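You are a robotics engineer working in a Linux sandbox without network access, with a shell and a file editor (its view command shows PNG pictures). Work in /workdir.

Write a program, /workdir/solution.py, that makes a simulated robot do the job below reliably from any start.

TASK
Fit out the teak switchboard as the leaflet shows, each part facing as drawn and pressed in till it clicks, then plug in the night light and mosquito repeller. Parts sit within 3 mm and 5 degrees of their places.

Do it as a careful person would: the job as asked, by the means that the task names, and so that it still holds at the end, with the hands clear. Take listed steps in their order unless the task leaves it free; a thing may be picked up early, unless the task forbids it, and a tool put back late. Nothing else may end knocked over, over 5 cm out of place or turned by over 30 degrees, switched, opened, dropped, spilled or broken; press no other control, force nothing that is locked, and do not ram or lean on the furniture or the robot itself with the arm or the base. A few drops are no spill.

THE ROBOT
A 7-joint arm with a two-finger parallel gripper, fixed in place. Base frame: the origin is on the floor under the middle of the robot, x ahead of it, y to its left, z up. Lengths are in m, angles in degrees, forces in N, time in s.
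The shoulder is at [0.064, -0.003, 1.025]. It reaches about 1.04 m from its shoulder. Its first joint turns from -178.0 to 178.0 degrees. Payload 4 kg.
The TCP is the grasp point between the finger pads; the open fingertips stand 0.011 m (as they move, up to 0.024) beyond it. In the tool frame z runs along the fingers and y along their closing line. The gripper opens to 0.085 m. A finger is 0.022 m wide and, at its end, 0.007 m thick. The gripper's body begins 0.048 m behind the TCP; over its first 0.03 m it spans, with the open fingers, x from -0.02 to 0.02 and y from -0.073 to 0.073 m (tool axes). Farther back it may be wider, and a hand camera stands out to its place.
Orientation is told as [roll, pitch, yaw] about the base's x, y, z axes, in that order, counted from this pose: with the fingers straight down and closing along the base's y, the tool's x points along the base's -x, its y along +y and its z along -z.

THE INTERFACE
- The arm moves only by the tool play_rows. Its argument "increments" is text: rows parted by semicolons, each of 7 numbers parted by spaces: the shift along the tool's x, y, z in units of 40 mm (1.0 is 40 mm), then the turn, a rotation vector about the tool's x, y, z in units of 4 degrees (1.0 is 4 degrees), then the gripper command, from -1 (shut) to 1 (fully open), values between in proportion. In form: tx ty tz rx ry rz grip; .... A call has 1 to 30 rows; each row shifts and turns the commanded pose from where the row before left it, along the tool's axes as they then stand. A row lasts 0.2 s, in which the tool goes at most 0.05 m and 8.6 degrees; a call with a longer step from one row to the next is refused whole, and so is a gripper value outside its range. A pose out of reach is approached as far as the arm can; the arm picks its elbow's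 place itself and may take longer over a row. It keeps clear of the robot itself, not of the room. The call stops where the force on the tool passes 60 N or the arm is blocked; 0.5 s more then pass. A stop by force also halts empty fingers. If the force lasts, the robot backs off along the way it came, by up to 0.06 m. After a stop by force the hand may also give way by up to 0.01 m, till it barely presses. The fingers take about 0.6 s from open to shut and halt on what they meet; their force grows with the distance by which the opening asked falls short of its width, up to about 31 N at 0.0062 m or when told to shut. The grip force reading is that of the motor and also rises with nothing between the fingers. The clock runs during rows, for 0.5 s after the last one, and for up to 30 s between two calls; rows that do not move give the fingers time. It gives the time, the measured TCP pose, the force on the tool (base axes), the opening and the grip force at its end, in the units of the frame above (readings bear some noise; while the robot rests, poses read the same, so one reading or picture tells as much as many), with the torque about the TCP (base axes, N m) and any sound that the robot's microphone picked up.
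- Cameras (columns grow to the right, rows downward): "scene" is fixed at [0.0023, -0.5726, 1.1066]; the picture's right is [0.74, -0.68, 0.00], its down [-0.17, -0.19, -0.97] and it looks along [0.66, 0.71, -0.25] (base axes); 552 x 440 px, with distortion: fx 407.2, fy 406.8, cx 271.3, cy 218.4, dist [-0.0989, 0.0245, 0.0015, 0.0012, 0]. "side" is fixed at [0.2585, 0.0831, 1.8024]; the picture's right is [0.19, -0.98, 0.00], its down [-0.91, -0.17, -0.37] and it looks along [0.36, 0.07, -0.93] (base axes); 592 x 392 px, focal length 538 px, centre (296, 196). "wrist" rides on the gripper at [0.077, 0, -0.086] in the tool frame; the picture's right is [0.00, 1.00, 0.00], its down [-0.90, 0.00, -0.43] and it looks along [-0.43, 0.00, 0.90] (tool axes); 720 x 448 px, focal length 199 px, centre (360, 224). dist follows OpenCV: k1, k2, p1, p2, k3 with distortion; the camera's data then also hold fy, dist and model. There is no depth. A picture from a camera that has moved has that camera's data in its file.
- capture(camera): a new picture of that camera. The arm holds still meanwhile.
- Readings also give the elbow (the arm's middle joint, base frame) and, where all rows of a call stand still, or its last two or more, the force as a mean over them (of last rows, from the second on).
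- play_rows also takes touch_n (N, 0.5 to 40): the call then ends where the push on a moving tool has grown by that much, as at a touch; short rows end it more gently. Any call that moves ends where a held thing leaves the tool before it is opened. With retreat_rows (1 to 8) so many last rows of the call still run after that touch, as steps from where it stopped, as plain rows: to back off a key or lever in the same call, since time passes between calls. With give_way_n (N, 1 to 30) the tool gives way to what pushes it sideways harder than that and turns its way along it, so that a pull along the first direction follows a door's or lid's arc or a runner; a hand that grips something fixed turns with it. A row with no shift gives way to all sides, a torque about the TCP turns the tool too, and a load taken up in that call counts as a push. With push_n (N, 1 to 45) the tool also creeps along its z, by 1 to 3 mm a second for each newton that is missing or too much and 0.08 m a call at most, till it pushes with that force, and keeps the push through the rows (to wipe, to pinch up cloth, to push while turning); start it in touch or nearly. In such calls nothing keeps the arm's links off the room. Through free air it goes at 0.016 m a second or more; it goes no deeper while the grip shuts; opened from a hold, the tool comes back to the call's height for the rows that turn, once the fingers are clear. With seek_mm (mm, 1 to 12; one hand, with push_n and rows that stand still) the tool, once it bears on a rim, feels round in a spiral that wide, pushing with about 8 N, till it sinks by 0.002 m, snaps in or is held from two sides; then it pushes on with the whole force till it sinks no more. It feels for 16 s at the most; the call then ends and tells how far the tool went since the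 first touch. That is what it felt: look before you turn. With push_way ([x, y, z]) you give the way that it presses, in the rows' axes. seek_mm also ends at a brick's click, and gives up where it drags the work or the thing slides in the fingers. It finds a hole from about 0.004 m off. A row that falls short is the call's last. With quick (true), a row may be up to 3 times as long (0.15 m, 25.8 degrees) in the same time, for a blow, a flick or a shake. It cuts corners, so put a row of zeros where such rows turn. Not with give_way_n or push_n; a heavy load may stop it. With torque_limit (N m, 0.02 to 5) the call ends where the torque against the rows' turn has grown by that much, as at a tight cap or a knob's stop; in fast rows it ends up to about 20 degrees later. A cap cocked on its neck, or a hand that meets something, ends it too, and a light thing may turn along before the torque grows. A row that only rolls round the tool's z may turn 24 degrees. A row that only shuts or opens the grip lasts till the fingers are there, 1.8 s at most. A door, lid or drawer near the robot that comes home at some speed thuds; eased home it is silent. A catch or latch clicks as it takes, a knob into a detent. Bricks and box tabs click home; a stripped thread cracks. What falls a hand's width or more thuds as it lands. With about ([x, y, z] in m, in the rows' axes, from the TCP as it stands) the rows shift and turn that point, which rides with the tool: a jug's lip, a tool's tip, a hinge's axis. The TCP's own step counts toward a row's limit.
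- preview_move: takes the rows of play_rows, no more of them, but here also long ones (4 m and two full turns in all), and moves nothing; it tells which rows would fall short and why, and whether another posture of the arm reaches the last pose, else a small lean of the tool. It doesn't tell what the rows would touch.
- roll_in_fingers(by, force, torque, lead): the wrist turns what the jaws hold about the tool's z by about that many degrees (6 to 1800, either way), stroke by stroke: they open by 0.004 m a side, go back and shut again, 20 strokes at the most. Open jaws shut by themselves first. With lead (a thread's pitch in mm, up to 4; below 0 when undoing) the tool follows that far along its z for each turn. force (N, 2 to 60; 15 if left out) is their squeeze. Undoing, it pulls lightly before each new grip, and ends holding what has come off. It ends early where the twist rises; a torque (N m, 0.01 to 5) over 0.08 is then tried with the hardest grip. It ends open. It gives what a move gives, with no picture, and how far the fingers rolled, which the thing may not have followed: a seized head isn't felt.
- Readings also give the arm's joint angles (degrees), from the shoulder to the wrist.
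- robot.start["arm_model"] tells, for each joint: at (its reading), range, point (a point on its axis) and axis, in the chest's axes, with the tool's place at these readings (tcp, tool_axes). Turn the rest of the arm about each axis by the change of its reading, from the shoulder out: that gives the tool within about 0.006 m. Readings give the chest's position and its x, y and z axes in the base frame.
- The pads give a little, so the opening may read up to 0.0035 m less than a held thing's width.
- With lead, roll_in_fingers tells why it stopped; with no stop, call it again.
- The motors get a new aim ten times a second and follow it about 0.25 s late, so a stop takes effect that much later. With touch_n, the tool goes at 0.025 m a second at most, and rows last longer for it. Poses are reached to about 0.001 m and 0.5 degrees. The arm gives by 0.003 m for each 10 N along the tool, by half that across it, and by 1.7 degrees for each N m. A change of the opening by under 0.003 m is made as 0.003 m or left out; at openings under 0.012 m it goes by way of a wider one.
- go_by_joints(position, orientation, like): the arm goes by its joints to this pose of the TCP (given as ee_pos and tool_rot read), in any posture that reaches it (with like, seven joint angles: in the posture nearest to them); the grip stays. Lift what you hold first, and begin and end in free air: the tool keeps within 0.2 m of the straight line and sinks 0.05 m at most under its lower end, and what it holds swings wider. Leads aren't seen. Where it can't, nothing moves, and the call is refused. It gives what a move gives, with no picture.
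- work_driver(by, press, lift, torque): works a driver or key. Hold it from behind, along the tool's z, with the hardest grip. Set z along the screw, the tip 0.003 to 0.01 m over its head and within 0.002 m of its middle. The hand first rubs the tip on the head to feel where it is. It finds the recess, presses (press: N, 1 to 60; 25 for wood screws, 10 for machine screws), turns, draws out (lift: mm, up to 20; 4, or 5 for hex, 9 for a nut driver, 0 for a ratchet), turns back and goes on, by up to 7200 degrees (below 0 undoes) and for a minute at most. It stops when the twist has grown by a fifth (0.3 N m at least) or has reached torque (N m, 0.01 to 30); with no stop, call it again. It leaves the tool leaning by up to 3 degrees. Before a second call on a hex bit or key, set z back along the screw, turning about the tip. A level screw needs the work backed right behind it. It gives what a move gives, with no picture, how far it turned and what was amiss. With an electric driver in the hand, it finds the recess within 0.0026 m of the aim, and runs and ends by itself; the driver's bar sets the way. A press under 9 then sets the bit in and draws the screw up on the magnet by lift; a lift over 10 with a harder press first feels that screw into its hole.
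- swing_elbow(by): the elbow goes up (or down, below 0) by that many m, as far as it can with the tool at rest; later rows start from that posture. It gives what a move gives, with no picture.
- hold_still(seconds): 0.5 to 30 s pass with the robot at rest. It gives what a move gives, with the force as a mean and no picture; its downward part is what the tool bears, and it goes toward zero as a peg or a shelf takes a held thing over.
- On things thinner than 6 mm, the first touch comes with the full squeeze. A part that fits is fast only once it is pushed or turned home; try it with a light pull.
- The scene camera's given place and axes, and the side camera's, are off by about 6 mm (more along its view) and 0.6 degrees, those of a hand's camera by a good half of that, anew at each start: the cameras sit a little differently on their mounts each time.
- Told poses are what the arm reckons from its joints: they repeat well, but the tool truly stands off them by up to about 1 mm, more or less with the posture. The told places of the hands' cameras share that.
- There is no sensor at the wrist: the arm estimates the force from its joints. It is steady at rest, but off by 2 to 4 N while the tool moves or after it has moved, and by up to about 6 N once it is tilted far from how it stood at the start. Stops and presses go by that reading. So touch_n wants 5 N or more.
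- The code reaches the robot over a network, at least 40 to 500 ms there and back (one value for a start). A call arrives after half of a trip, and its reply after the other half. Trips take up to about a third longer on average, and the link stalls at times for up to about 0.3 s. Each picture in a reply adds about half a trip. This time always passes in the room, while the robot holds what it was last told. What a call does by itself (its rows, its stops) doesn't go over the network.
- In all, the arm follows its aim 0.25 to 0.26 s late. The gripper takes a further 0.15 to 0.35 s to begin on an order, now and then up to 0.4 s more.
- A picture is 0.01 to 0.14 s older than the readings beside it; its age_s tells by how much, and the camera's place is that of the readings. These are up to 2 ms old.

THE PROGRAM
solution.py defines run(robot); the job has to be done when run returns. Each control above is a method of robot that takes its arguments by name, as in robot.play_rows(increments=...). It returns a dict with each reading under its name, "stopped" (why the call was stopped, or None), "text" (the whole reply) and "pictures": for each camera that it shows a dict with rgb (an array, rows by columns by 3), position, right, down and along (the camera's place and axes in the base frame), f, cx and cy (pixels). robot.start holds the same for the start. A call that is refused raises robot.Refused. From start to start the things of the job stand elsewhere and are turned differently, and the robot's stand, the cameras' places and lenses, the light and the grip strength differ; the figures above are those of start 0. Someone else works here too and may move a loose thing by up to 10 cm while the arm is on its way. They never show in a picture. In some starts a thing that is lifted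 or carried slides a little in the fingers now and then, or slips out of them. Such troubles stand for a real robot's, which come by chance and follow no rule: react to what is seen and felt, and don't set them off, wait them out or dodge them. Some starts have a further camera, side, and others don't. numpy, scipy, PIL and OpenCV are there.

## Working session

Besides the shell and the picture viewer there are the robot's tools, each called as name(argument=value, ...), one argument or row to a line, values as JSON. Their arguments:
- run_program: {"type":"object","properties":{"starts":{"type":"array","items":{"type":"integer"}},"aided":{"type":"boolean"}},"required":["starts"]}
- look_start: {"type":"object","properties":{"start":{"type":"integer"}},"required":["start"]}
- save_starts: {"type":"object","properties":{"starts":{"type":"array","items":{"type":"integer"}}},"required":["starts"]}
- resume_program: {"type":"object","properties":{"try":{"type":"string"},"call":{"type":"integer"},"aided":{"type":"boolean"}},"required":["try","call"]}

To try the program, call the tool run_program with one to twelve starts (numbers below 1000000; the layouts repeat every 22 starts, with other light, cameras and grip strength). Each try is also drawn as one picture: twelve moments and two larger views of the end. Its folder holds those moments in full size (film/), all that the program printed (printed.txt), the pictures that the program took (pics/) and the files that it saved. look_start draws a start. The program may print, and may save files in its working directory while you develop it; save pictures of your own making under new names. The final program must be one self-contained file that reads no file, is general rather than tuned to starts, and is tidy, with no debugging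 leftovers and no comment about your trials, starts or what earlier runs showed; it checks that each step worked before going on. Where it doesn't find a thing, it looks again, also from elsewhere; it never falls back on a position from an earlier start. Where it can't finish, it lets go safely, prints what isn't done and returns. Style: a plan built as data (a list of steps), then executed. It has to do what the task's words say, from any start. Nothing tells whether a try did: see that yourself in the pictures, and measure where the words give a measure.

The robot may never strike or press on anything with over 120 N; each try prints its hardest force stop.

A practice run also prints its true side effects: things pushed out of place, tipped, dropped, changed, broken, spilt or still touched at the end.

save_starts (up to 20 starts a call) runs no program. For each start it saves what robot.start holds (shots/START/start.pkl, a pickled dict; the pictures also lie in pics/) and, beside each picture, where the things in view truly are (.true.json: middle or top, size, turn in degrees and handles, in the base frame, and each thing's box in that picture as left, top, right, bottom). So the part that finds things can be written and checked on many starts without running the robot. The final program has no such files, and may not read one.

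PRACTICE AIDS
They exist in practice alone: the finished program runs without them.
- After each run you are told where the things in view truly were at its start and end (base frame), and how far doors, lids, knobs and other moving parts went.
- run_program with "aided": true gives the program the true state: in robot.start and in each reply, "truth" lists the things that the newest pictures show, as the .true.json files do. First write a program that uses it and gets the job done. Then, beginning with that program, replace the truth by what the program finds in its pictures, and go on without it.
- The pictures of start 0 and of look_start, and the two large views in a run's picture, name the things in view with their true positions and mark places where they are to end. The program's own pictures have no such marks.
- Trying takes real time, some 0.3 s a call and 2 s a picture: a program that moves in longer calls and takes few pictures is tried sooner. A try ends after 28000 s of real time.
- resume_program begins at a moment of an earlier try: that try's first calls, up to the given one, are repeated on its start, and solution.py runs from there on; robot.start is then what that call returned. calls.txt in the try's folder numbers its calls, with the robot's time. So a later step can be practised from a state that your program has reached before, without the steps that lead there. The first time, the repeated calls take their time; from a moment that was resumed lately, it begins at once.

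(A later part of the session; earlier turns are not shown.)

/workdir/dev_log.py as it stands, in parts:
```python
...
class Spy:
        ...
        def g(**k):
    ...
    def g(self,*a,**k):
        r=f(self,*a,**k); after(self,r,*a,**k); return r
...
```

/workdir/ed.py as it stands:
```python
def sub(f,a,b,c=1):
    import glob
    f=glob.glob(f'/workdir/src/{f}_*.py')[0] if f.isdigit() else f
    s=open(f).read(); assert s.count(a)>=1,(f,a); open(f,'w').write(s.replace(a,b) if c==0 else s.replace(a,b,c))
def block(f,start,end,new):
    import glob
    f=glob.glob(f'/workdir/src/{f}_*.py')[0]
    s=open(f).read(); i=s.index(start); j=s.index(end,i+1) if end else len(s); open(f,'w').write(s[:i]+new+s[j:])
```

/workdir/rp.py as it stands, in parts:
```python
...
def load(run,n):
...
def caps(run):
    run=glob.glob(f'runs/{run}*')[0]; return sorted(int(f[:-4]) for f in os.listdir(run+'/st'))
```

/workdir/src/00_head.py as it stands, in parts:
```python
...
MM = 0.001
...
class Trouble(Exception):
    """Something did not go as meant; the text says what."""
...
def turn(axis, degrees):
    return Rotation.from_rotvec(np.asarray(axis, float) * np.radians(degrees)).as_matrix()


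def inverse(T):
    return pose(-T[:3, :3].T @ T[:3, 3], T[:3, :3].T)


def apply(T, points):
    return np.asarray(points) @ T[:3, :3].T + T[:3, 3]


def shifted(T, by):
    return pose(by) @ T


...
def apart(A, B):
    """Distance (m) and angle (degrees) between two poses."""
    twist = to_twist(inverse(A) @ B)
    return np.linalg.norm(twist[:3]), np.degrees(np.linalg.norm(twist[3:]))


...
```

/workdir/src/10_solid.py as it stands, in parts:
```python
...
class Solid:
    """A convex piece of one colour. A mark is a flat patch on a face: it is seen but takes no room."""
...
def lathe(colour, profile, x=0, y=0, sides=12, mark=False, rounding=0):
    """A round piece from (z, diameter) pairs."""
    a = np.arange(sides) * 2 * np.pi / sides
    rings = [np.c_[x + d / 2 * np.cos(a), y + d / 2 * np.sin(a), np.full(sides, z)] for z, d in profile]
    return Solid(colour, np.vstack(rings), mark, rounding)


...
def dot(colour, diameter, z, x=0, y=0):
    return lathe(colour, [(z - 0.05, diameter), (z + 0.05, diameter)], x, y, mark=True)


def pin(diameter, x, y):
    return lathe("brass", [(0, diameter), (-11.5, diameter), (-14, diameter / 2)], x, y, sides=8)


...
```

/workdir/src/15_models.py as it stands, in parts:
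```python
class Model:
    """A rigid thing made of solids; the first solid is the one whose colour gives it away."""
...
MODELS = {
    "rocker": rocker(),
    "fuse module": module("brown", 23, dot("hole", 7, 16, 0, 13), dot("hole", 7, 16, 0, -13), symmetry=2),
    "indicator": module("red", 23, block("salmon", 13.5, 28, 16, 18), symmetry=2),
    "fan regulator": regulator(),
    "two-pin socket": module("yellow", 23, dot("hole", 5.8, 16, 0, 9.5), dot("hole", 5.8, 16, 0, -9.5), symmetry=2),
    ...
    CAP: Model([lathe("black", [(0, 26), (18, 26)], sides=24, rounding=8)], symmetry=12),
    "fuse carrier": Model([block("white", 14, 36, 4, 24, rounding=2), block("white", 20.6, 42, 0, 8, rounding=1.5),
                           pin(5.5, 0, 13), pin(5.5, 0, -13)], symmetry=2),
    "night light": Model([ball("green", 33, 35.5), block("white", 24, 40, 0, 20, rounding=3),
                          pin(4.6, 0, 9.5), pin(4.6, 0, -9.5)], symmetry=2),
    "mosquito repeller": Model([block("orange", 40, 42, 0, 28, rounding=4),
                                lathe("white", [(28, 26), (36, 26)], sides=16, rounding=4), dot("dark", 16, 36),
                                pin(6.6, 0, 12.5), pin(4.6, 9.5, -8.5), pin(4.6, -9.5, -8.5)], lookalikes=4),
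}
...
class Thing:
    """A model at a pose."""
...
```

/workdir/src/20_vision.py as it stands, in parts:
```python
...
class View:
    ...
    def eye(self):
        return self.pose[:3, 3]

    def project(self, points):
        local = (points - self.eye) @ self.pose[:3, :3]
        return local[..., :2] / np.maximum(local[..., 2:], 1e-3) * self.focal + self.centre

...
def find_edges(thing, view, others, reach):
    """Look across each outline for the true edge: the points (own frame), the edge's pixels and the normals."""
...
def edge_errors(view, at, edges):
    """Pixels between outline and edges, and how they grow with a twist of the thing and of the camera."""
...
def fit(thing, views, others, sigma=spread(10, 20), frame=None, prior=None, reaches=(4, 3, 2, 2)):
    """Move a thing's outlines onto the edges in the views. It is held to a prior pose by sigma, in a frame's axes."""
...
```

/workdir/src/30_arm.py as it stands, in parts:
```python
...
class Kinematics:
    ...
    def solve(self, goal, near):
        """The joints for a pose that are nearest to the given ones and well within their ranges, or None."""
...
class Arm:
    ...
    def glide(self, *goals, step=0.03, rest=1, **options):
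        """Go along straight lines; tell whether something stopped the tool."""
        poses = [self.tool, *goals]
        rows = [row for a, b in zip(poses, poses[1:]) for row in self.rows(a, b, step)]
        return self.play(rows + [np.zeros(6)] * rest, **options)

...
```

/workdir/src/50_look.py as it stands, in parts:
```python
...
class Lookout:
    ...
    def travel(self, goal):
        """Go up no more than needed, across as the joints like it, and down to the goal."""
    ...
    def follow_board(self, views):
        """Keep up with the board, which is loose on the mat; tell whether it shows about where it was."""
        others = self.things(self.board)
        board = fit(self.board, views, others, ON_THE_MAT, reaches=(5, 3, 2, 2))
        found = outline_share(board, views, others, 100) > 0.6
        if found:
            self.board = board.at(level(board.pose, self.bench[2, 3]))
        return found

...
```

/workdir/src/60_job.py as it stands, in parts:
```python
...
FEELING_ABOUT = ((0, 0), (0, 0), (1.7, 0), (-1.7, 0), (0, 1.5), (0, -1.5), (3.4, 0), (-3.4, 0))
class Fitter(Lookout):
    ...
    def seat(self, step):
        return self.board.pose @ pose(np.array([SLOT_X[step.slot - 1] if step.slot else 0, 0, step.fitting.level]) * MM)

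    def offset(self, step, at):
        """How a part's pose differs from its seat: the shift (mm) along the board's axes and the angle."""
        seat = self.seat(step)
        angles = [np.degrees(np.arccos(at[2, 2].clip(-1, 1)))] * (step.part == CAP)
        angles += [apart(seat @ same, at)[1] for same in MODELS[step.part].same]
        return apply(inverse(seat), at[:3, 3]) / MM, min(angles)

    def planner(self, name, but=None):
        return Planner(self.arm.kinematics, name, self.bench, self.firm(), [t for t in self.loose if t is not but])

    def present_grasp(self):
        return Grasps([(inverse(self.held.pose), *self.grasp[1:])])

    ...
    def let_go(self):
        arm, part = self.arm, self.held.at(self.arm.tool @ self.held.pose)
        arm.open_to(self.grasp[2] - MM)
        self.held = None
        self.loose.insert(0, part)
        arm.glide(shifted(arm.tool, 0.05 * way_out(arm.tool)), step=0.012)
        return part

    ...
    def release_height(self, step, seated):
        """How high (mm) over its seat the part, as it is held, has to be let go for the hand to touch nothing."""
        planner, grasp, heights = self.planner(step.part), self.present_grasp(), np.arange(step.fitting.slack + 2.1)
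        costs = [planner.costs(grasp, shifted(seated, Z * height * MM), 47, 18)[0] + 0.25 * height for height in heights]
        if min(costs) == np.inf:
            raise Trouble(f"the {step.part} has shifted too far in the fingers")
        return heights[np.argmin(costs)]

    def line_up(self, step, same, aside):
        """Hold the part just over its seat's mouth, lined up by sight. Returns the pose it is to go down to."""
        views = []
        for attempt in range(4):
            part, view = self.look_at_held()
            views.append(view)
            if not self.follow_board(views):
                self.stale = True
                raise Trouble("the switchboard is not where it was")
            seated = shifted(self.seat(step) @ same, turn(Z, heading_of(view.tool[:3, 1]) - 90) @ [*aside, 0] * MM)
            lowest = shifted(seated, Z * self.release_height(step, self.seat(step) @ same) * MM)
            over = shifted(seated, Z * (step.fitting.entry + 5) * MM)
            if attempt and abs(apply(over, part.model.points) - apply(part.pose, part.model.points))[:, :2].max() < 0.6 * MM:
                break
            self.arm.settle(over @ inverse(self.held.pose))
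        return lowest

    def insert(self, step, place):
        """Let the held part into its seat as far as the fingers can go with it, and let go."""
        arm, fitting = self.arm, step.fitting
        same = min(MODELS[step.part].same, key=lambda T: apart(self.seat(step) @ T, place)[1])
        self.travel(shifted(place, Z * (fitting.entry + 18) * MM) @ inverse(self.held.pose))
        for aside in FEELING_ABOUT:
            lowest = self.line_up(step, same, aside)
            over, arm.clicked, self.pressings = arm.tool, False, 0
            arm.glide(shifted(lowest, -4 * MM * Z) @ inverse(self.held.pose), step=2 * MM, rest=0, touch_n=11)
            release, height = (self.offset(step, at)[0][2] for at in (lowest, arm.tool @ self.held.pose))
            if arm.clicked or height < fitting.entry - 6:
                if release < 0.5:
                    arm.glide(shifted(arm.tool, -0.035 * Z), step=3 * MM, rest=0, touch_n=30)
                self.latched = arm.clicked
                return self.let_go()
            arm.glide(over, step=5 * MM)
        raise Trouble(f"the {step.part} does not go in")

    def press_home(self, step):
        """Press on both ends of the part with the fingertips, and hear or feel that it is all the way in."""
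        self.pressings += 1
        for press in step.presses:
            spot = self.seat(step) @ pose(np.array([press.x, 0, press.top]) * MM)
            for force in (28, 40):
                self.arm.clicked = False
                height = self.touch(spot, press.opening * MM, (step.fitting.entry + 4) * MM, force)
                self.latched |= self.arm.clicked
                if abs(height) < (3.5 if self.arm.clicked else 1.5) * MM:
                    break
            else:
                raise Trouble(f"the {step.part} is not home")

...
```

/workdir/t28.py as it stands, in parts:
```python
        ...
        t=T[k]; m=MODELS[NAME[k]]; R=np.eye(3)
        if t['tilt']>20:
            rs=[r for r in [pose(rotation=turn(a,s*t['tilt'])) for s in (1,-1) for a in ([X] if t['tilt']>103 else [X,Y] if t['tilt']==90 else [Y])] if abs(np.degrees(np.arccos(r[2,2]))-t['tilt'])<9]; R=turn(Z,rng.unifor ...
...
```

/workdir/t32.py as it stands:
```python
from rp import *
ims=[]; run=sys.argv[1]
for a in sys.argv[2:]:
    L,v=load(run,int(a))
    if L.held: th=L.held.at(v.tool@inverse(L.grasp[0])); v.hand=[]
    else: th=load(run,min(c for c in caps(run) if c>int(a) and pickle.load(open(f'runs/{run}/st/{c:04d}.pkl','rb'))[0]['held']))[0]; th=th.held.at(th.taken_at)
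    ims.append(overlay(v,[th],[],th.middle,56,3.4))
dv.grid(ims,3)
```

```bash
cd /workdir && export OMP_NUM_THREADS=1 OPENBLAS_NUM_THREADS=1 && python3 t32.py 020_start22 305 335 314 316 321 279
```

```text
(no output)
```

View /workdir/v/a.png

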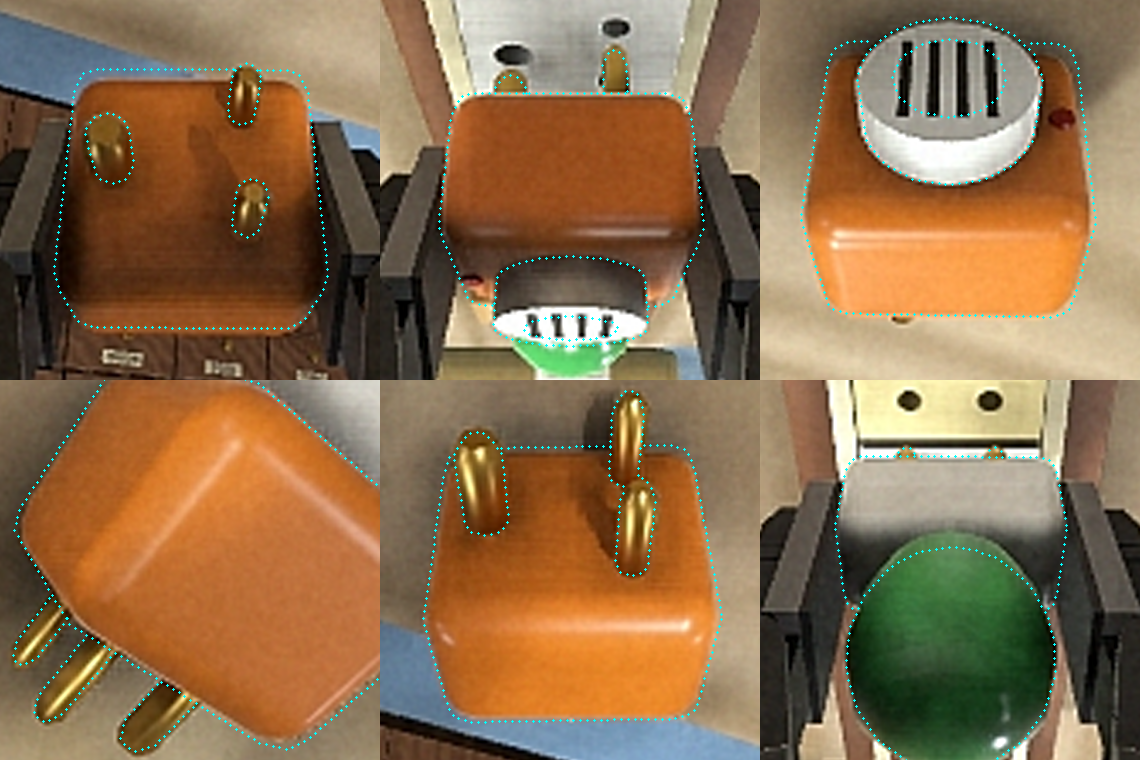

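```bash
cd /workdir && export OMP_NUM_THREADS=1 OPENBLAS_NUM_THREADS=1 && cat > dim3.py <<'E'
from rp import *
run='020_start22'
def group(cs,held):
    vs=[load(run,c)[1] for c in cs]; L,_=load(run,held); return vs,L.taken_at
def inhand(c):
    L,v=load(run,c); v.hand=[]; return v,v.tool@inverse(L.grasp[0])
def rblock(col,w,d,z0,z1,r,tw_=0,td=0):
    s=block(col,w,d,z0,z1,rounding=r); p=s.points/MM; k=(p[:,2]-z0)/(z1-z0); p[:,0]*=1-k*tw_/w; p[:,1]*=1-k*td/d; return Solid(col,p,rounding=r)
def rep(p): return Model([rblock("orange",p['w'],p['d'],p['z0'],p['h'],p['r'],p['tw'],p['td']),lathe("white",[(p['h'],p['D']),(p['H'],p['D'])],sides=16,rounding=4),dot('dark',16,p['H']),pin(p['e'],0,12.5),pin(p['p'],9.5,-8.5),pin(p['p'],-9.5,-8.5)])
def car(p): return Model([block("white",p['hw'],p['hd'],4,p['H'],rounding=p['r2']),block("white",p['w'],p['d'],p['z0'],p['h'],rounding=p['r']),pin(p['p'],0,13),pin(p['p'],0,-13)])
if sys.argv[1]=='rep': mk,P,G=rep,dict(w=40,d=42,z0=0,h=28,r=4,tw=0,td=0,D=26,H=36,e=6.6,p=4.6),[group([289,291,294,296],305),group([314,316,321,325],333)]
else: mk,P,G=car,dict(hw=14,hd=36,H=24,r2=2,w=20.6,d=42,z0=0,h=8,r=1.5,p=5.5),[group([c for c in caps(run) if a<c<b],b) for a,b in ((0,16),(19,44),(113,138),(207,229))]
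ats=[g[1] for g in G]
for it in range(5):
    m=mk(P); A=0;b=0; keys=list(P); tot=[]
    for gi,(vs,_) in enumerate(G):
        th=fit(Thing('x',m,ats[gi]),vs,[],reaches=(3,2)); ats[gi]=th.pose; Js=[];es=[]
        for v in vs:
            ed=find_edges(th,v,[],2.5); e,J,_=edge_errors(v,th.pose,ed); px,nr=ed[1],ed[2]
            own=np.array([abs(ed[0]@s.planes[:,:3].T+s.planes[:,3]).min(1)+100*((ed[0]@s.planes[:,:3].T+s.planes[:,3]).max(1)>1e-5) for s in m.solids]).argmin(0)
            sup=lambda mm:np.array([(v.project(apply(th.pose,mm.solids[o].points))@n).max() for o,n in zip(own,nr)])
            s0=sup(m); D=np.array([(sup(mk({**P,k:P[k]+.2}))-s0)/.2 for k in keys]).T
            w=1/np.sqrt(1+(e/.6)**2); Js.append(np.c_[J,D]*w[:,None]); es.append(e*w); tot+=list(abs(e))
        J=np.vstack(Js); e=np.concatenate(es); Q=np.linalg.qr(J[:,:6])[0]; D=J[:,6:]-Q@(Q.T@J[:,6:]); A=A+D.T@D; b=b-D.T@e
    st=np.linalg.solve(A+3*np.eye(len(keys)),b)
    for k,s in zip(keys,st): P[k]=round(P[k]+float(s),2)
    print(round(np.mean(tot),3),P)
E
python3 dim3.py rep & python3 dim3.py car > /tmp/b.txt; wait; cat /tmp/b.txt
```

```text
0.839 {'w': 39.74, 'd': 41.43, 'z0': 0.32, 'h': 28.0, 'r': 3.96, 'tw': -0.01, 'td': -0.11, 'D': 25.98, 'H': 36.13, 'e': 6.7, 'p': 4.49}
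0.707 {'w': 39.52, 'd': 41.36, 'z0': 0.52, 'h': 28.14, 'r': 4.29, 'tw': 0.31, 'td': 0.21, 'D': 25.92, 'H': 36.27, 'e': 6.84, 'p': 4.41}
0.587 {'w': 39.46, 'd': 41.51, 'z0': 0.6, 'h': 28.28, 'r': 4.74, 'tw': 0.48, 'td': 0.33, 'D': 25.9, 'H': 36.36, 'e': 6.92, 'p': 4.28}
0.533 {'w': 39.52, 'd': 41.61, 'z0': 0.62, 'h': 28.36, 'r': 5.01, 'tw': 0.54, 'td': 0.37, 'D': 25.92, 'H': 36.38, 'e': 7.0, 'p': 4.15}
0.522 {'w': 39.62, 'd': 41.67, 'z0': 0.62, 'h': 28.42, 'r': 5.21, 'tw': 0.57, 'td': 0.35, 'D': 25.96, 'H': 36.4, 'e': 7.05, 'p': 3.99}
0.511 {'hw': 13.87, 'hd': 35.96, 'H': 24.15, 'r2': 2.64, 'w': 20.74, 'd': 41.83, 'z0': 0.17, 'h': 8.1, 'r': 1.62, 'p': 5.66}
0.397 {'hw': 13.95, 'hd': 36.0, 'H': 24.22, 'r2': 2.94, 'w': 20.83, 'd': 41.76, 'z0': 0.16, 'h': 8.07, 'r': 1.73, 'p': 5.76}
0.379 {'hw': 14.01, 'hd': 36.02, 'H': 24.26, 'r2': 3.07, 'w': 20.89, 'd': 41.73, 'z0': 0.16, 'h': 8.08, 'r': 1.78, 'p': 5.81}
0.377 {'hw': 14.06, 'hd': 36.03, 'H': 24.28, 'r2': 3.13, 'w': 20.91, 'd': 41.73, 'z0': 0.17, 'h': 8.1, 'r': 1.79, 'p': 5.85}
0.372 {'hw': 14.09, 'hd': 36.04, 'H': 24.3, 'r2': 3.15, 'w': 20.92, 'd': 41.72, 'z0': 0.19, 'h': 8.11, 'r': 1.8, 'p': 5.87}
```

```bash
cd /workdir && export OMP_NUM_THREADS=1 OPENBLAS_NUM_THREADS=1 && python3 - <<'E'
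from ed import *
sub('15','block("white", 14, 36, 4, 24, rounding=2), block("white", 20.6, 42, 0, 8, rounding=1.5)','block("white", 14, 36, 3, 24.2, rounding=3), block("white", 21, 41.8, 0, 8, rounding=1.7)')
sub('15','pin(5.5, 0, 13), pin(5.5, 0, -13)','pin(5.8, 0, 13), pin(5.8, 0, -13)')
sub('15','block("orange", 40, 42, 0, 28, rounding=4)','block("orange", 39.6, 41.7, 0.2, 28, rounding=5.2)')
sub('15','pin(6.6, 0, 12.5), pin(4.6, 9.5, -8.5), pin(4.6, -9.5, -8.5)','pin(7, 0, 12.5), pin(4.5, 9.5, -8.5), pin(4.5, -9.5, -8.5)')
sub('15','block("white", 24, 40, 0, 20, rounding=3),\n','block("white", 24, 40, 0, 20, rounding=3),\n                          lathe("green", [(20, 21), (27, 25)], sides=16),')
sub('15','sides=16),                          pin(4.6','sides=16), pin(4.6')
E
python3 -c "
from rp import *
print([c for c in caps('020_start22') if 260<c<282])"; python3 t32.py 020_start22 $(python3 -c "
from rp import *
print(*[c for c in caps('020_start22') if 260<c<280][:3],279,305,335)")
```

```text
[265, 267, 269, 271, 279, 281]
```

View /workdir/v/a.png

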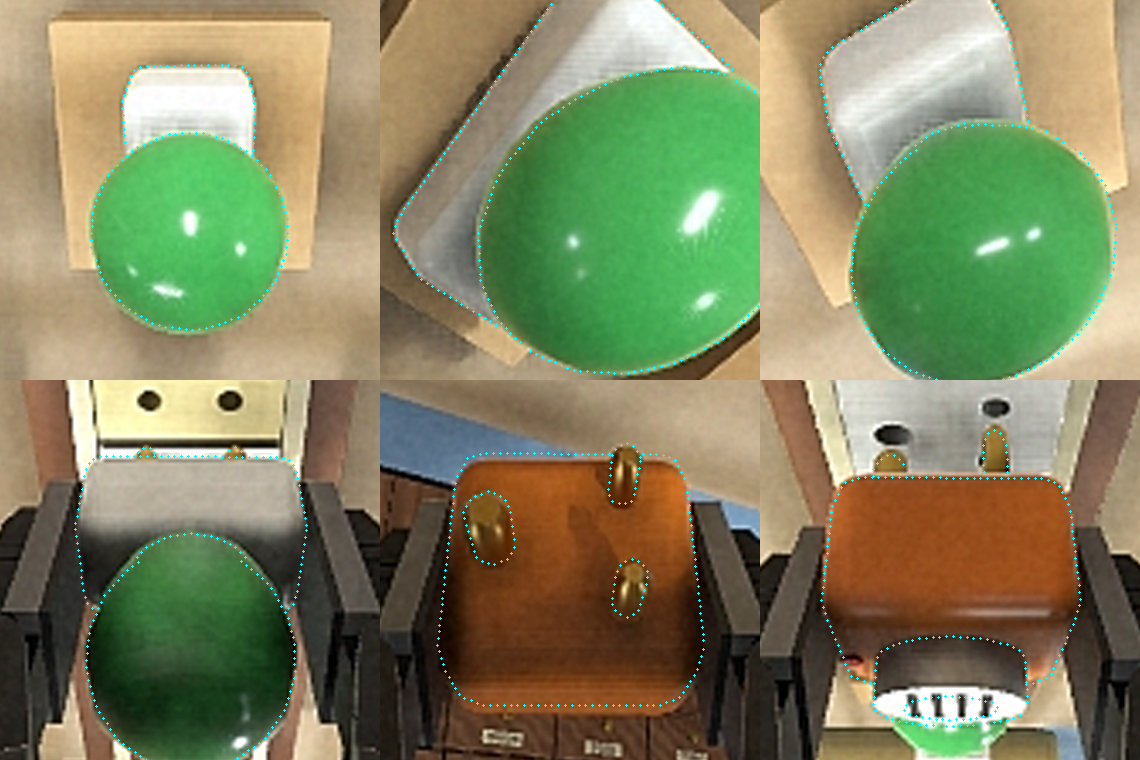

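```bash
cd /workdir && export OMP_NUM_THREADS=1 OPENBLAS_NUM_THREADS=1 && python3 - <<'E'
from ed import *
sub('50','others, 100) > 0.6','others, 100) > 0.5')
sub('60','''        planner, grasp, heights = self.planner(step.part), self.present_grasp(), np.arange(step.fitting.slack + 2.1)
''','''        planner, grasp = self.planner(step.part), self.present_grasp()
        heights = np.arange(min(step.fitting.slack + 2, step.fitting.entry - 6) + 1)
''')
sub('60','def line_up(self, step, same, aside):','def line_up(self, step, same, aside, board):')
sub('60','''            views.append(view)
            if not self.follow_board(views):''','''            views, self.board = [*views, view], board
            if not self.follow_board(views):''')
block('60','    def insert(self','    def press_home','''    def insert(self, step, place):
        """Let the held part into its seat as far as the fingers can go with it, and let go."""
        arm, entry, board = self.arm, step.fitting.entry, self.board
        same = min(MODELS[step.part].same, key=lambda T: apart(self.seat(step) @ T, place)[1])
        self.travel(shifted(place, Z * (entry + 18) * MM) @ inverse(self.held.pose))
        for aside in FEELING_ABOUT:
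            lowest = self.line_up(step, same, aside, board)
            over, release, arm.clicked, self.pressings = arm.tool, self.offset(step, lowest)[0][2], False, 0
            for _ in range(3):
                arm.glide(shifted(lowest, -4 * MM * Z) @ inverse(self.held.pose), step=2 * MM, rest=0, touch_n=11)
                height = self.offset(step, arm.tool @ self.held.pose)[0][2]
                if not max(release, entry - 7) < height < entry - 2.5:
                    break
            if arm.clicked or height < entry - 5.5:
                if release < 0.5 and not arm.clicked:
                    arm.glide(shifted(arm.tool, -0.035 * Z), step=3 * MM, rest=0, touch_n=30)
                self.latched = arm.clicked
                return self.let_go()
            arm.glide(over, step=5 * MM)
        raise Trouble(f"the {step.part} does not go in")

''')
sub('t28.py',"if t['tilt']>20:","if t['tilt']>20 and k[0]=='p': R=turn(Z,t['yaw']+180*(s%2))@turn(Y,102)\n        elif t['tilt']>20:")
E
python3 t28.py 0 1 6 12 > /tmp/a.txt & python3 t28.py 7 17 20 13 > /tmp/b.txt; wait; cat /tmp/a.txt /tmp/b.txt
```

```text
0 49s  | fus [37 w42 c3 38>37]103 [20 w42 c4 63>40 r8] | nig [1 w40 c0 0>0 r0] | mos [21 w40 c0 20>20]90 [12 w40 c1 40>50 r0]
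1 41s  | fus [36 w42 c3 22>23]103 [20 w42 c4 63>40 r8] | nig [12 w40 c2 33>50 r0] | mos [15 w40 c1 30>60]0 [0 w42 c0 0>0 r0]
6 61s  | fus [34 w42 c3 2>3]103 [20 w42 c4 63>40 r8] | nig [30 w40 c4 3>2]82 [7 w40 c1 52>30 r0] | mos [17 w42 c1 10>10]90 [7 w42 c0 60>30 r0]
12 57s  | fus [36 w42 c3 12>13]103 [20 w42 c4 63>40 r8] | nig [21 w24 c1 15>34]82T [7 w40 c1 52>30 r0] | mos [16 w42 c0 10>10]90 [7 w42 c1 60>30 r0]
7 50s  | fus [34 w42 c3 18>17]103 [20 w42 c4 63>40 r8] | nig [1 w40 c0 0>0 r0] | mos [21 w40 c0 20>20]90 [12 w40 c1 40>50 r0]
17 35s  | fus [44 w43 c4 17>18]103 [20 w42 c4 63>40 r8] | nig [0 w40 c0 0>0 r0] | mos [16 w42 c0 0>0]90 [7 w42 c1 60>30 r0]
20 43s  | fus [49 w24 c5 32>32]103 [20 w42 c4 63>40 r8] | nig [0 w40 c0 0>0 r0] | mos [30 w41 c6 46>46]0 [0 w42 c0 0>0 r0]
13 45s  | fus [34 w42 c3 12>13]103 [20 w42 c4 63>40 r8] | nig [21 w24 c1 18>34]82T [7 w40 c1 52>30 r0] | mos [16 w42 c0 20>20]90 [7 w42 c0 60>30 r0]
```

```bash
cd /workdir && ls && wc -l src/*.py && cat b.sh && cat dev_log.py && ls runs | tail -10
```

```text
ana.py
b.sh
bak
cal.pkl
col.pkl
col.py
col2.py
dev_collect.py
dev_ins.py
dev_log.py
dev_res.py
dev_x.py
dev_y.py
dim0.py
dim1.py
dim2.py
dim3.py
dv.py
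ed.py
grid.py
gt.pkl
gt.py
leaf.py
lib.py
pics
res.txt
rp.py
runs
shots
solution.py
src
start0
t1.py
t10.py
t11.py
t12.py
t2.py
t20.py
t21.py
t22.py
t23.py
t24.py
t25.py
t26.py
t27.py
t28.py
t29.py
t3.py
t30.py
t31.py
t32.py
t33.py
t4.py
t5.py
t6.py
t7.py
t8.py
t9.py
tab.py
v
   93 src/00_head.py
   62 src/10_solid.py
   48 src/12_colour.py
  134 src/15_models.py
  500 src/20_vision.py
  150 src/30_arm.py
  213 src/40_plan.py
  221 src/50_look.py
  259 src/60_job.py
 1680 total
#!/bin/bash
cd /workdir; cat src/[0-9]*.py > solution.py; for f in "$@"; do cat $f >> solution.py; done; python3 -c "import solution" && rm -f log.txt

# ---- DEV ONLY
import pickle,time,os,traceback,functools
np.set_printoptions(suppress=True,linewidth=200,precision=1)
LOG=open('log.txt','w'); ST=dict(n=0,t=0,truth=[],t0=time.time(),views=[],pics=0)
def log(*a): print(f"{ST['n']:4d} {ST['t']:5.0f}",*a,file=LOG,flush=True)
def tw(T): return (to_twist(T)*[1e3,1e3,1e3,57.3,57.3,57.3]).round(1)
KEY={'rocker':'rocker','fuse module':'fuse module','indicator':'indicator','fan regulator':'fan','two-pin socket':'two-pin','three-pin socket':'three-pin','cover frame':'cover','regulator cap':'regulator cap','fuse carrier':'porcelain','night light':'night','mosquito repeller':'mosq','board':'teak'}
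def err(th):
    c=[t for t in ST['truth'] if t['name'].startswith(KEY[th.name])]
    if not c: return ''
    m=th.middle if th.name!='board' else apply(th.pose,CASE.middle)
    t=min(c,key=lambda t:np.linalg.norm(t['centre']-m))
    return f"ERR {((m-t['centre'])*1e3).round(1)} tilt {np.degrees(np.arccos(np.clip(th.pose[2,2],-1,1))):.1f}/{t['tilt']} yaw {heading_of(th.pose[:3,0]):.1f}/{t['yaw']}"
class Spy:
    def __init__(s,r): s.r,s.start,s.Refused=r,r.start,r.Refused
    def __getattr__(s,name):
        f=getattr(s.r,name)
        def g(**k):
            ST['n']+=1
            try: r=f(**k)
            except s.Refused as e: log('REFUSED',name,e); raise
            ST['t']=r.get('time_s',ST['t'])
            if name=='capture': ST['truth']=r.get('truth',[]); ST['pics']+=1
            if r.get('heard'): log('  heard',r['heard'])
            if r.get('stopped') and 'as much as was asked' not in r['stopped']: log('  STOP',name,r['stopped'][:150],r.get('contact_force'))
            if name=='go_by_joints': log('  swing',np.round(k['like']),np.round(r['joint angles']))
            return r
        return g
def hook(cls,name,after):
    f=getattr(cls,name)
    def g(self,*a,**k):
        r=f(self,*a,**k); after(self,r,*a,**k); return r
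    setattr(cls,name,g)
def tilt(T): return round(np.degrees(np.arccos(np.clip(-T[2,2],-1,1))))
hook(Lookout,'get_bearings',lambda s,r:log('bearings',tw(s.camera.error),s.board.pose[:3,3]*1e3,err(s.board),'bench',tw(inverse(s.board.pose)@s.bench),len(s.loose)))
hook(Lookout,'learn',lambda s,r,v,c:log('learn',tw(c[1]),round(c[2],2)))
hook(Lookout,'survey',lambda s,r,*a:log('survey',len(s.loose),len(s.wanted)))
hook(Lookout,'inspect',lambda s,r,p:log('inspect',p.name,(apply(inverse(s.bench),r[0].middle)*1e3).round(),'moved',np.round(np.multiply(apart(p.pose,r[0].pose),[1e3,1]),1),err(r[0]),r[2]))
hook(Lookout,'touch',lambda s,r,*a:log('touch',round(r*1e3,1)))
hook(Lookout,'follow_board',lambda s,r,v:log('    board',r,tw(inverse(s.bench)@s.board.pose)[[0,1,5]]))
hook(Planner,'fetch',lambda s,m,p,seat,*a:m.grasp and log('plan',round(m.cost,1),'w',round(m.grasp[1]*1e3),'c',round(m.grasp[3],1),'y',m.grasp[0][:3,1],tilt(p.pose@m.grasp[0]),'>',tilt(m.place@m.grasp[0]),'final' if m.final else 'stage',(apply(inverse(seat if m.final else s.bench),m.place[:3,3])*1e3).round(),'ptilt',180-tilt(m.place)))
hook(Fitter,'pick',lambda s,r,p,v,g:log('picked',round(s.arm.opening*1e3,1),'refit',tw(inverse(p.pose)@s.taken_at),'short',(s.held.pose-inverse(g[0]))[:3,3]*1e3))
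hook(Fitter,'let_go',lambda s,r:log('let go',tw(inverse(s.board.pose)@r.pose),s.arm.clicked))
hook(Fitter,'book',lambda s,r,st,p:log('FITTED',st.part,err(p.at(s.seat(st))),'real',round(time.time()-ST['t0']),'cpu',round(time.process_time()),'pics',ST['pics']))
_fh=fit_held
def fit_held(g,view):
    r,sh=_fh(g,view); c=inverse(view.tool); part=g[0]
    t=[t for t in ST['truth'] if t['name'].startswith(KEY[r.name])]; t=t and min(t,key=lambda t:np.linalg.norm(t['centre']-r.middle))
    log('    held d',(apply(c,r.middle)-apply(c,part.middle))*1e3,tw(c@r.pose@inverse(part.pose)@view.tool)[3:],'true d',t and (apply(c,t['centre'])-apply(c,part.middle))*1e3,'sh',round(sh,2),err(r)); return r,sh
_id=identify
def identify(part,views,others):
    r=_id(part,views,others); log('    lead',round(r[1]*1e5,1),'share',r[0] and round(outline_share(r[0],views,others),2)); return r
_off=Fitter.offset
def offset(s,st,at):
    r=_off(s,st,at)
    if np.linalg.norm(r[0])<35: log('      off',r[0],round(r[1],1))
    return r
Fitter.offset=offset
_init=Trouble.__init__
def tinit(s,*a): log('TROUBLE',*a); _init(s,*a)
Trouble.__init__=tinit
def dump(s,name):
    d={k:v for k,v in s.__dict__.items() if k not in('arm','camera')}
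    def plain(t): return t and (t.name,t.pose)
    d.update(board=plain(s.board),loose=[plain(t) for t in s.loose],held=plain(s.held))
    d['truth']=ST['truth']; d['tool']=s.arm.tool
    pickle.dump((d,s.camera.error,ST.get('mat'),s.camera.place,s.arm.kinematics.__dict__,s.arm.grip,s.arm.opening),open(name,'wb'))
_ct=colour_table
def colour_table(m,*a): ST['mat']=m; return _ct(m,*a)
_snap=Lookout.snap
def snap(s):
    os.makedirs('st',exist_ok=True); v=_snap(s); dump(s,f"st/{ST['n']:04d}.pkl"); return v
Lookout.snap=snap
_run=run
def run(robot):
    try: _run(Spy(robot))
    except Exception: log(traceback.format_exc()); raise
    finally: log('END real',round(time.time()-ST['t0']),'cpu',round(time.process_time()),'pics',ST['pics'])
013_start33
014_start26
015_start26
016_start22
016_start26
016_start33
017_start22
018_start22
019_start22
020_start22
```

```bash
cd /workdir && cat src/60_job.py
```

```text
# ---------------------------------------------------------------- the work

Fitting = namedtuple("Fitting", "level entry slack")
Press = namedtuple("Press", "x opening top")
Step = namedtuple("Step", "part slot fitting presses")

# Where to try for the seat's mouth, in mm along the pads (the less certain way) and along their closing line.
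FEELING_ABOUT = ((0, 0), (0, 0), (1.7, 0), (-1.7, 0), (0, 1.5), (0, -1.5), (3.4, 0), (-3.4, 0))


class Fitter(Lookout):
    """Fetches the parts and fits them."""

    def __init__(self, robot, plan):
        super().__init__(robot, [step.part for step in plan])
        self.failed, self.grasp, self.taken_at, self.pressings, self.latched = [], None, None, 0, False

    def seat(self, step):
        return self.board.pose @ pose(np.array([SLOT_X[step.slot - 1] if step.slot else 0, 0, step.fitting.level]) * MM)

    def offset(self, step, at):
        """How a part's pose differs from its seat: the shift (mm) along the board's axes and the angle."""
        seat = self.seat(step)
        angles = [np.degrees(np.arccos(at[2, 2].clip(-1, 1)))] * (step.part == CAP)
        angles += [apart(seat @ same, at)[1] for same in MODELS[step.part].same]
        return apply(inverse(seat), at[:3, 3]) / MM, min(angles)

    def planner(self, name, but=None):
        return Planner(self.arm.kinematics, name, self.bench, self.firm(), [t for t in self.loose if t is not but])

    def present_grasp(self):
        return Grasps([(inverse(self.held.pose), *self.grasp[1:])])

    def pick(self, part, views, grasp):
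        """Look once more from just over the part, take it and lift it."""
        arm, (hold, width, opening, _) = self.arm, grasp
        tool = part.pose @ hold
        self.failed.append(tool)
        up = way_out(tool)
        self.travel(shifted(tool, 0.045 * up))
        view, others = self.snap(), self.things(part)
        if not still_there(part, [view], others):
            raise self.miss(part)
        self.renew(part, fit(part, [*views, view], others, spread(2, 3), reaches=(3, 2)))
        part = self.loose[0]
        tool, obstacles = part.pose @ hold, Obstacles(others)
        roomy = [more for more in (0.008, 0.004) if opening + more < 0.085
                 and obstacles.gaps(tool[None], hand_room(width, opening + more), 0.05 * up)[0] > 1.5 * MM]
        arm.open_to(opening + max(roomy, default=0))
        arm.glide(shifted(tool, 0.03 * up), tool, step=4 * MM, touch_n=9)
        if apart(arm.tool, tool)[0] > 3 * MM:
            arm.glide(shifted(tool, 0.05 * up))
            raise Trouble(f"the fingers met something on their way to the {part.name}")
        arm.open_to(0)
        if not width - 7 * MM < arm.opening < width + 3 * MM:
            arm.open_to(opening)
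            arm.glide(shifted(tool, 0.05 * up))
            raise Trouble(f"the fingers missed the {part.name}")
        self.failed.pop()
        self.loose.remove(part)
        hold = hold @ pose(apply(inverse(tool), arm.tool[:3, 3]) * [1, 0, 1])
        self.held, self.grasp, self.taken_at = part.at(inverse(hold)), (hold, *grasp[1:]), part.pose
        arm.glide(shifted(arm.tool, 0.02 * up), shifted(arm.tool, 0.05 * up), step=0.01)

    def look_at_held(self):
        """See how the held part sits in the fingers. Returns it as it is in the room, and the view."""
        name, view = self.held.name, self.snap()
        if self.arm.opening < self.grasp[1] - 9 * MM:
            self.held, self.stale = None, True
            raise Trouble(f"the {name} slipped out of the fingers")
        part, share = fit_held([self.held.at(view.tool @ at) for at in (inverse(self.grasp[0]), self.held.pose)], view)
        self.held = part.at(inverse(view.tool) @ part.pose)
        view.cover(part)
        return part, view

    def let_go(self):
        arm, part = self.arm, self.held.at(self.arm.tool @ self.held.pose)
        arm.open_to(self.grasp[2] - MM)
        self.held = None
        self.loose.insert(0, part)
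        arm.glide(shifted(arm.tool, 0.05 * way_out(arm.tool)), step=0.012)
        return part

    def lay_down(self, place):
        """Set the held part on the mat until it touches, and let go."""
        self.travel(shifted(place, 0.04 * Z) @ inverse(self.held.pose))
        part, view = self.look_at_held()
        self.check_neighbours(part.middle, [view])
        if self.planner(part.name).costs(self.present_grasp(), shifted(place, 5 * MM * Z), leeway=15)[0] == np.inf:
            lowest = [apply(at, part.model.points)[:, 2].min() for at in (place, part.pose)]
            place = shifted(part.pose, Z * (lowest[0] - lowest[1]))
        self.arm.glide(*(shifted(place, Z * up) @ inverse(self.held.pose) for up in (0.025, -6 * MM)),
                       step=4 * MM, rest=0, touch_n=6)
        return self.let_go()

    def release_height(self, step, seated):
        """How high (mm) over its seat the part, as it is held, has to be let go for the hand to touch nothing."""
        planner, grasp = self.planner(step.part), self.present_grasp()
        heights = np.arange(min(step.fitting.slack + 2, step.fitting.entry - 6) + 1)
        costs = [planner.costs(grasp, shifted(seated, Z * height * MM), 47, 18)[0] + 0.25 * height for height in heights]
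        if min(costs) == np.inf:
            raise Trouble(f"the {step.part} has shifted too far in the fingers")
        return heights[np.argmin(costs)]

    def line_up(self, step, same, aside, board):
        """Hold the part just over its seat's mouth, lined up by sight. Returns the pose it is to go down to."""
        views = []
        for attempt in range(4):
            part, view = self.look_at_held()
            views, self.board = [*views, view], board
            if not self.follow_board(views):
                self.stale = True
                raise Trouble("the switchboard is not where it was")
            seated = shifted(self.seat(step) @ same, turn(Z, heading_of(view.tool[:3, 1]) - 90) @ [*aside, 0] * MM)
            lowest = shifted(seated, Z * self.release_height(step, self.seat(step) @ same) * MM)
            over = shifted(seated, Z * (step.fitting.entry + 5) * MM)
            if attempt and abs(apply(over, part.model.points) - apply(part.pose, part.model.points))[:, :2].max() < 0.6 * MM:
                break
            self.arm.settle(over @ inverse(self.held.pose))
        return lowest

    def insert(self, step, place):
        """Let the held part into its seat as far as the fingers can go with it, and let go."""
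        arm, entry, board = self.arm, step.fitting.entry, self.board
        same = min(MODELS[step.part].same, key=lambda T: apart(self.seat(step) @ T, place)[1])
        self.travel(shifted(place, Z * (entry + 18) * MM) @ inverse(self.held.pose))
        for aside in FEELING_ABOUT:
            lowest = self.line_up(step, same, aside, board)
            over, release, arm.clicked, self.pressings = arm.tool, self.offset(step, lowest)[0][2], False, 0
            for _ in range(3):
                arm.glide(shifted(lowest, -4 * MM * Z) @ inverse(self.held.pose), step=2 * MM, rest=0, touch_n=11)
                height = self.offset(step, arm.tool @ self.held.pose)[0][2]
                if not max(release, entry - 7) < height < entry - 2.5:
                    break
            if arm.clicked or height < entry - 5.5:
                if release < 0.5 and not arm.clicked:
                    arm.glide(shifted(arm.tool, -0.035 * Z), step=3 * MM, rest=0, touch_n=30)
                self.latched = arm.clicked
                return self.let_go()
            arm.glide(over, step=5 * MM)
        raise Trouble(f"the {step.part} does not go in")

    def press_home(self, step):
        """Press on both ends of the part with the fingertips, and hear or feel that it is all the way in."""
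        self.pressings += 1
        for press in step.presses:
            spot = self.seat(step) @ pose(np.array([press.x, 0, press.top]) * MM)
            for force in (28, 40):
                self.arm.clicked = False
                height = self.touch(spot, press.opening * MM, (step.fitting.entry + 4) * MM, force)
                self.latched |= self.arm.clicked
                if abs(height) < (3.5 if self.arm.clicked else 1.5) * MM:
                    break
            else:
                raise Trouble(f"the {step.part} is not home")

    def shows_seated(self, step, part, views):
        """Whether the views show the part in its seat."""
        seated, others = part.at(self.seat(step)), self.things(part)
        shift, angle = self.offset(step, fit(seated, views, others, spread((2, 2, 0.3), (1, 1, 3))).pose)
        return still_there(seated, views, others) and np.linalg.norm(shift) < 3 and angle < 5

    def book(self, step, part):
        """From now on count the part as a piece of the board."""
        by = apply(inverse(self.board.pose), self.seat(step)[:3, 3])
        self.board.model = Model(self.board.model.solids + [solid.moved(by) for solid in part.model.solids])
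        self.loose.remove(part)
        self.wanted.remove(step.part)

    def advance(self, step, part):
        """Bring a part one move nearer to its seat. Returns it once it is seen to be home."""
        part, views, sure = self.inspect(part)
        shift, angle = self.offset(step, part.pose)
        started = np.hypot(*shift[:2]) < 3 and shift[2] < step.fitting.entry - 4 and angle < 8
        if started and shift[2] < (3 if self.latched else 1.5) and (self.pressings or self.latched and step.part != FRAME):
            return part
        self.latched &= started
        if not self.latched and (not started or self.pressings > 1 or not step.presses):
            direct = sure and (step.part != CAP or part.pose[2, 2] > 0.95)
            move = self.planner(step.part, part).fetch(part, self.seat(step), step.fitting.slack * (not started),
                                                       self.failed, direct)
            if not move.grasp:
                self.loose.append(self.loose.pop(0))
                raise Trouble(f"there is no room to take the {step.part}")
            self.pick(part, views, move.grasp)
            if not move.final:
                self.lay_down(move.place)
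                return None
            part = self.insert(step, move.place)
        if not self.latched or step.part == FRAME or self.offset(step, part.pose)[0][2] > 3:
            self.press_home(step)
        views = [self.snap()]
        self.follow_board(views)
        if not (self.latched or step.presses) or not self.shows_seated(step, part, views):
            raise Trouble(f"the {step.part} may not be home")
        return part

    def free_hand(self, step):
        """Put down whatever the hand still holds: at a free spot, or else where it came from."""
        if self.held:
            move = self.planner(step.part).choose(self.present_grasp(), np.zeros(1), self.seat(step),
                                                  step.fitting.slack, self.arm.tool @ self.held.pose, direct=False)
            self.lay_down(move.place if move.grasp else self.taken_at)

    def carry_out(self, step):
        troubles, self.pressings, self.latched = 0, 0, False
        for _ in range(14):
            try:
                self.free_hand(step)
                if self.stale or not any(thing.name == step.part for thing in self.loose):
                    self.survey(-30 * (troubles % 3))
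                parts = [thing for thing in self.loose if thing.name == step.part]
                if not parts:
                    raise Trouble(f"the {step.part} is nowhere to be seen")
                fitted = self.advance(step, parts[0])
                if fitted:
                    return self.book(step, fitted)
            except Trouble as trouble:
                print(f"{step.part}: {trouble}")
                troubles += 1
                self.stale |= troubles % 3 == 0
        raise Trouble(f"the {step.part} could not be fitted")

    def stand_clear(self):
        self.arm.open_to(0.085)
        self.arm.glide(self.arm.kinematics.raised(self.arm.tool, max(self.arm.tool[2, 3] + 0.03, 1.0)))


# ---------------------------------------------------------------- the plan

MODULE, RIM, KNOB = Fitting(0, 20, 10), Fitting(0, 18, 0), Fitting(16, 11, 2)
FUSE, LAMP, PLUG = Fitting(16, 14, 8), Fitting(16, 14, 0), Fitting(16, 14, 4)
PLAN = [
    *(Step("rocker", slot, MODULE, [Press(0, 39, 16)]) for slot in (3, 4, 6, 8)),
    Step("fuse module", 1, MODULE, [Press(0, 33, 16)]),
    Step("indicator", 2, MODULE, [Press(0, 34, 16)]),
    Step("fan regulator", 5, MODULE, [Press(0, 33, 16)]),
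    Step("two-pin socket", 7, MODULE, [Press(0, 33, 16)]),
    Step("three-pin socket", 9, MODULE, [Press(0, 33, 16)]),
    Step(FRAME, None, RIM, [Press(x, 49, 12) for x in (0, -110, 110)]),
    Step(CAP, 5, KNOB, [Press(0, 13, 18)]),
    Step("fuse carrier", 1, FUSE, [Press(0, 20, 24)]),
    Step("night light", 7, LAMP, []),
    Step("mosquito repeller", 9, PLUG, [Press(0, 13, 36)]),
]


def run(robot):
    fitter, to_do = Fitter(robot, PLAN), list(PLAN)
    try:
        fitter.get_bearings()
        while to_do:
            fitter.carry_out(to_do[0])
            to_do.pop(0)
    except Trouble as trouble:
        print(f"Stopped: {trouble}. Not done: {', '.join(step.part for step in to_do)}.")
    fitter.stand_clear()
```

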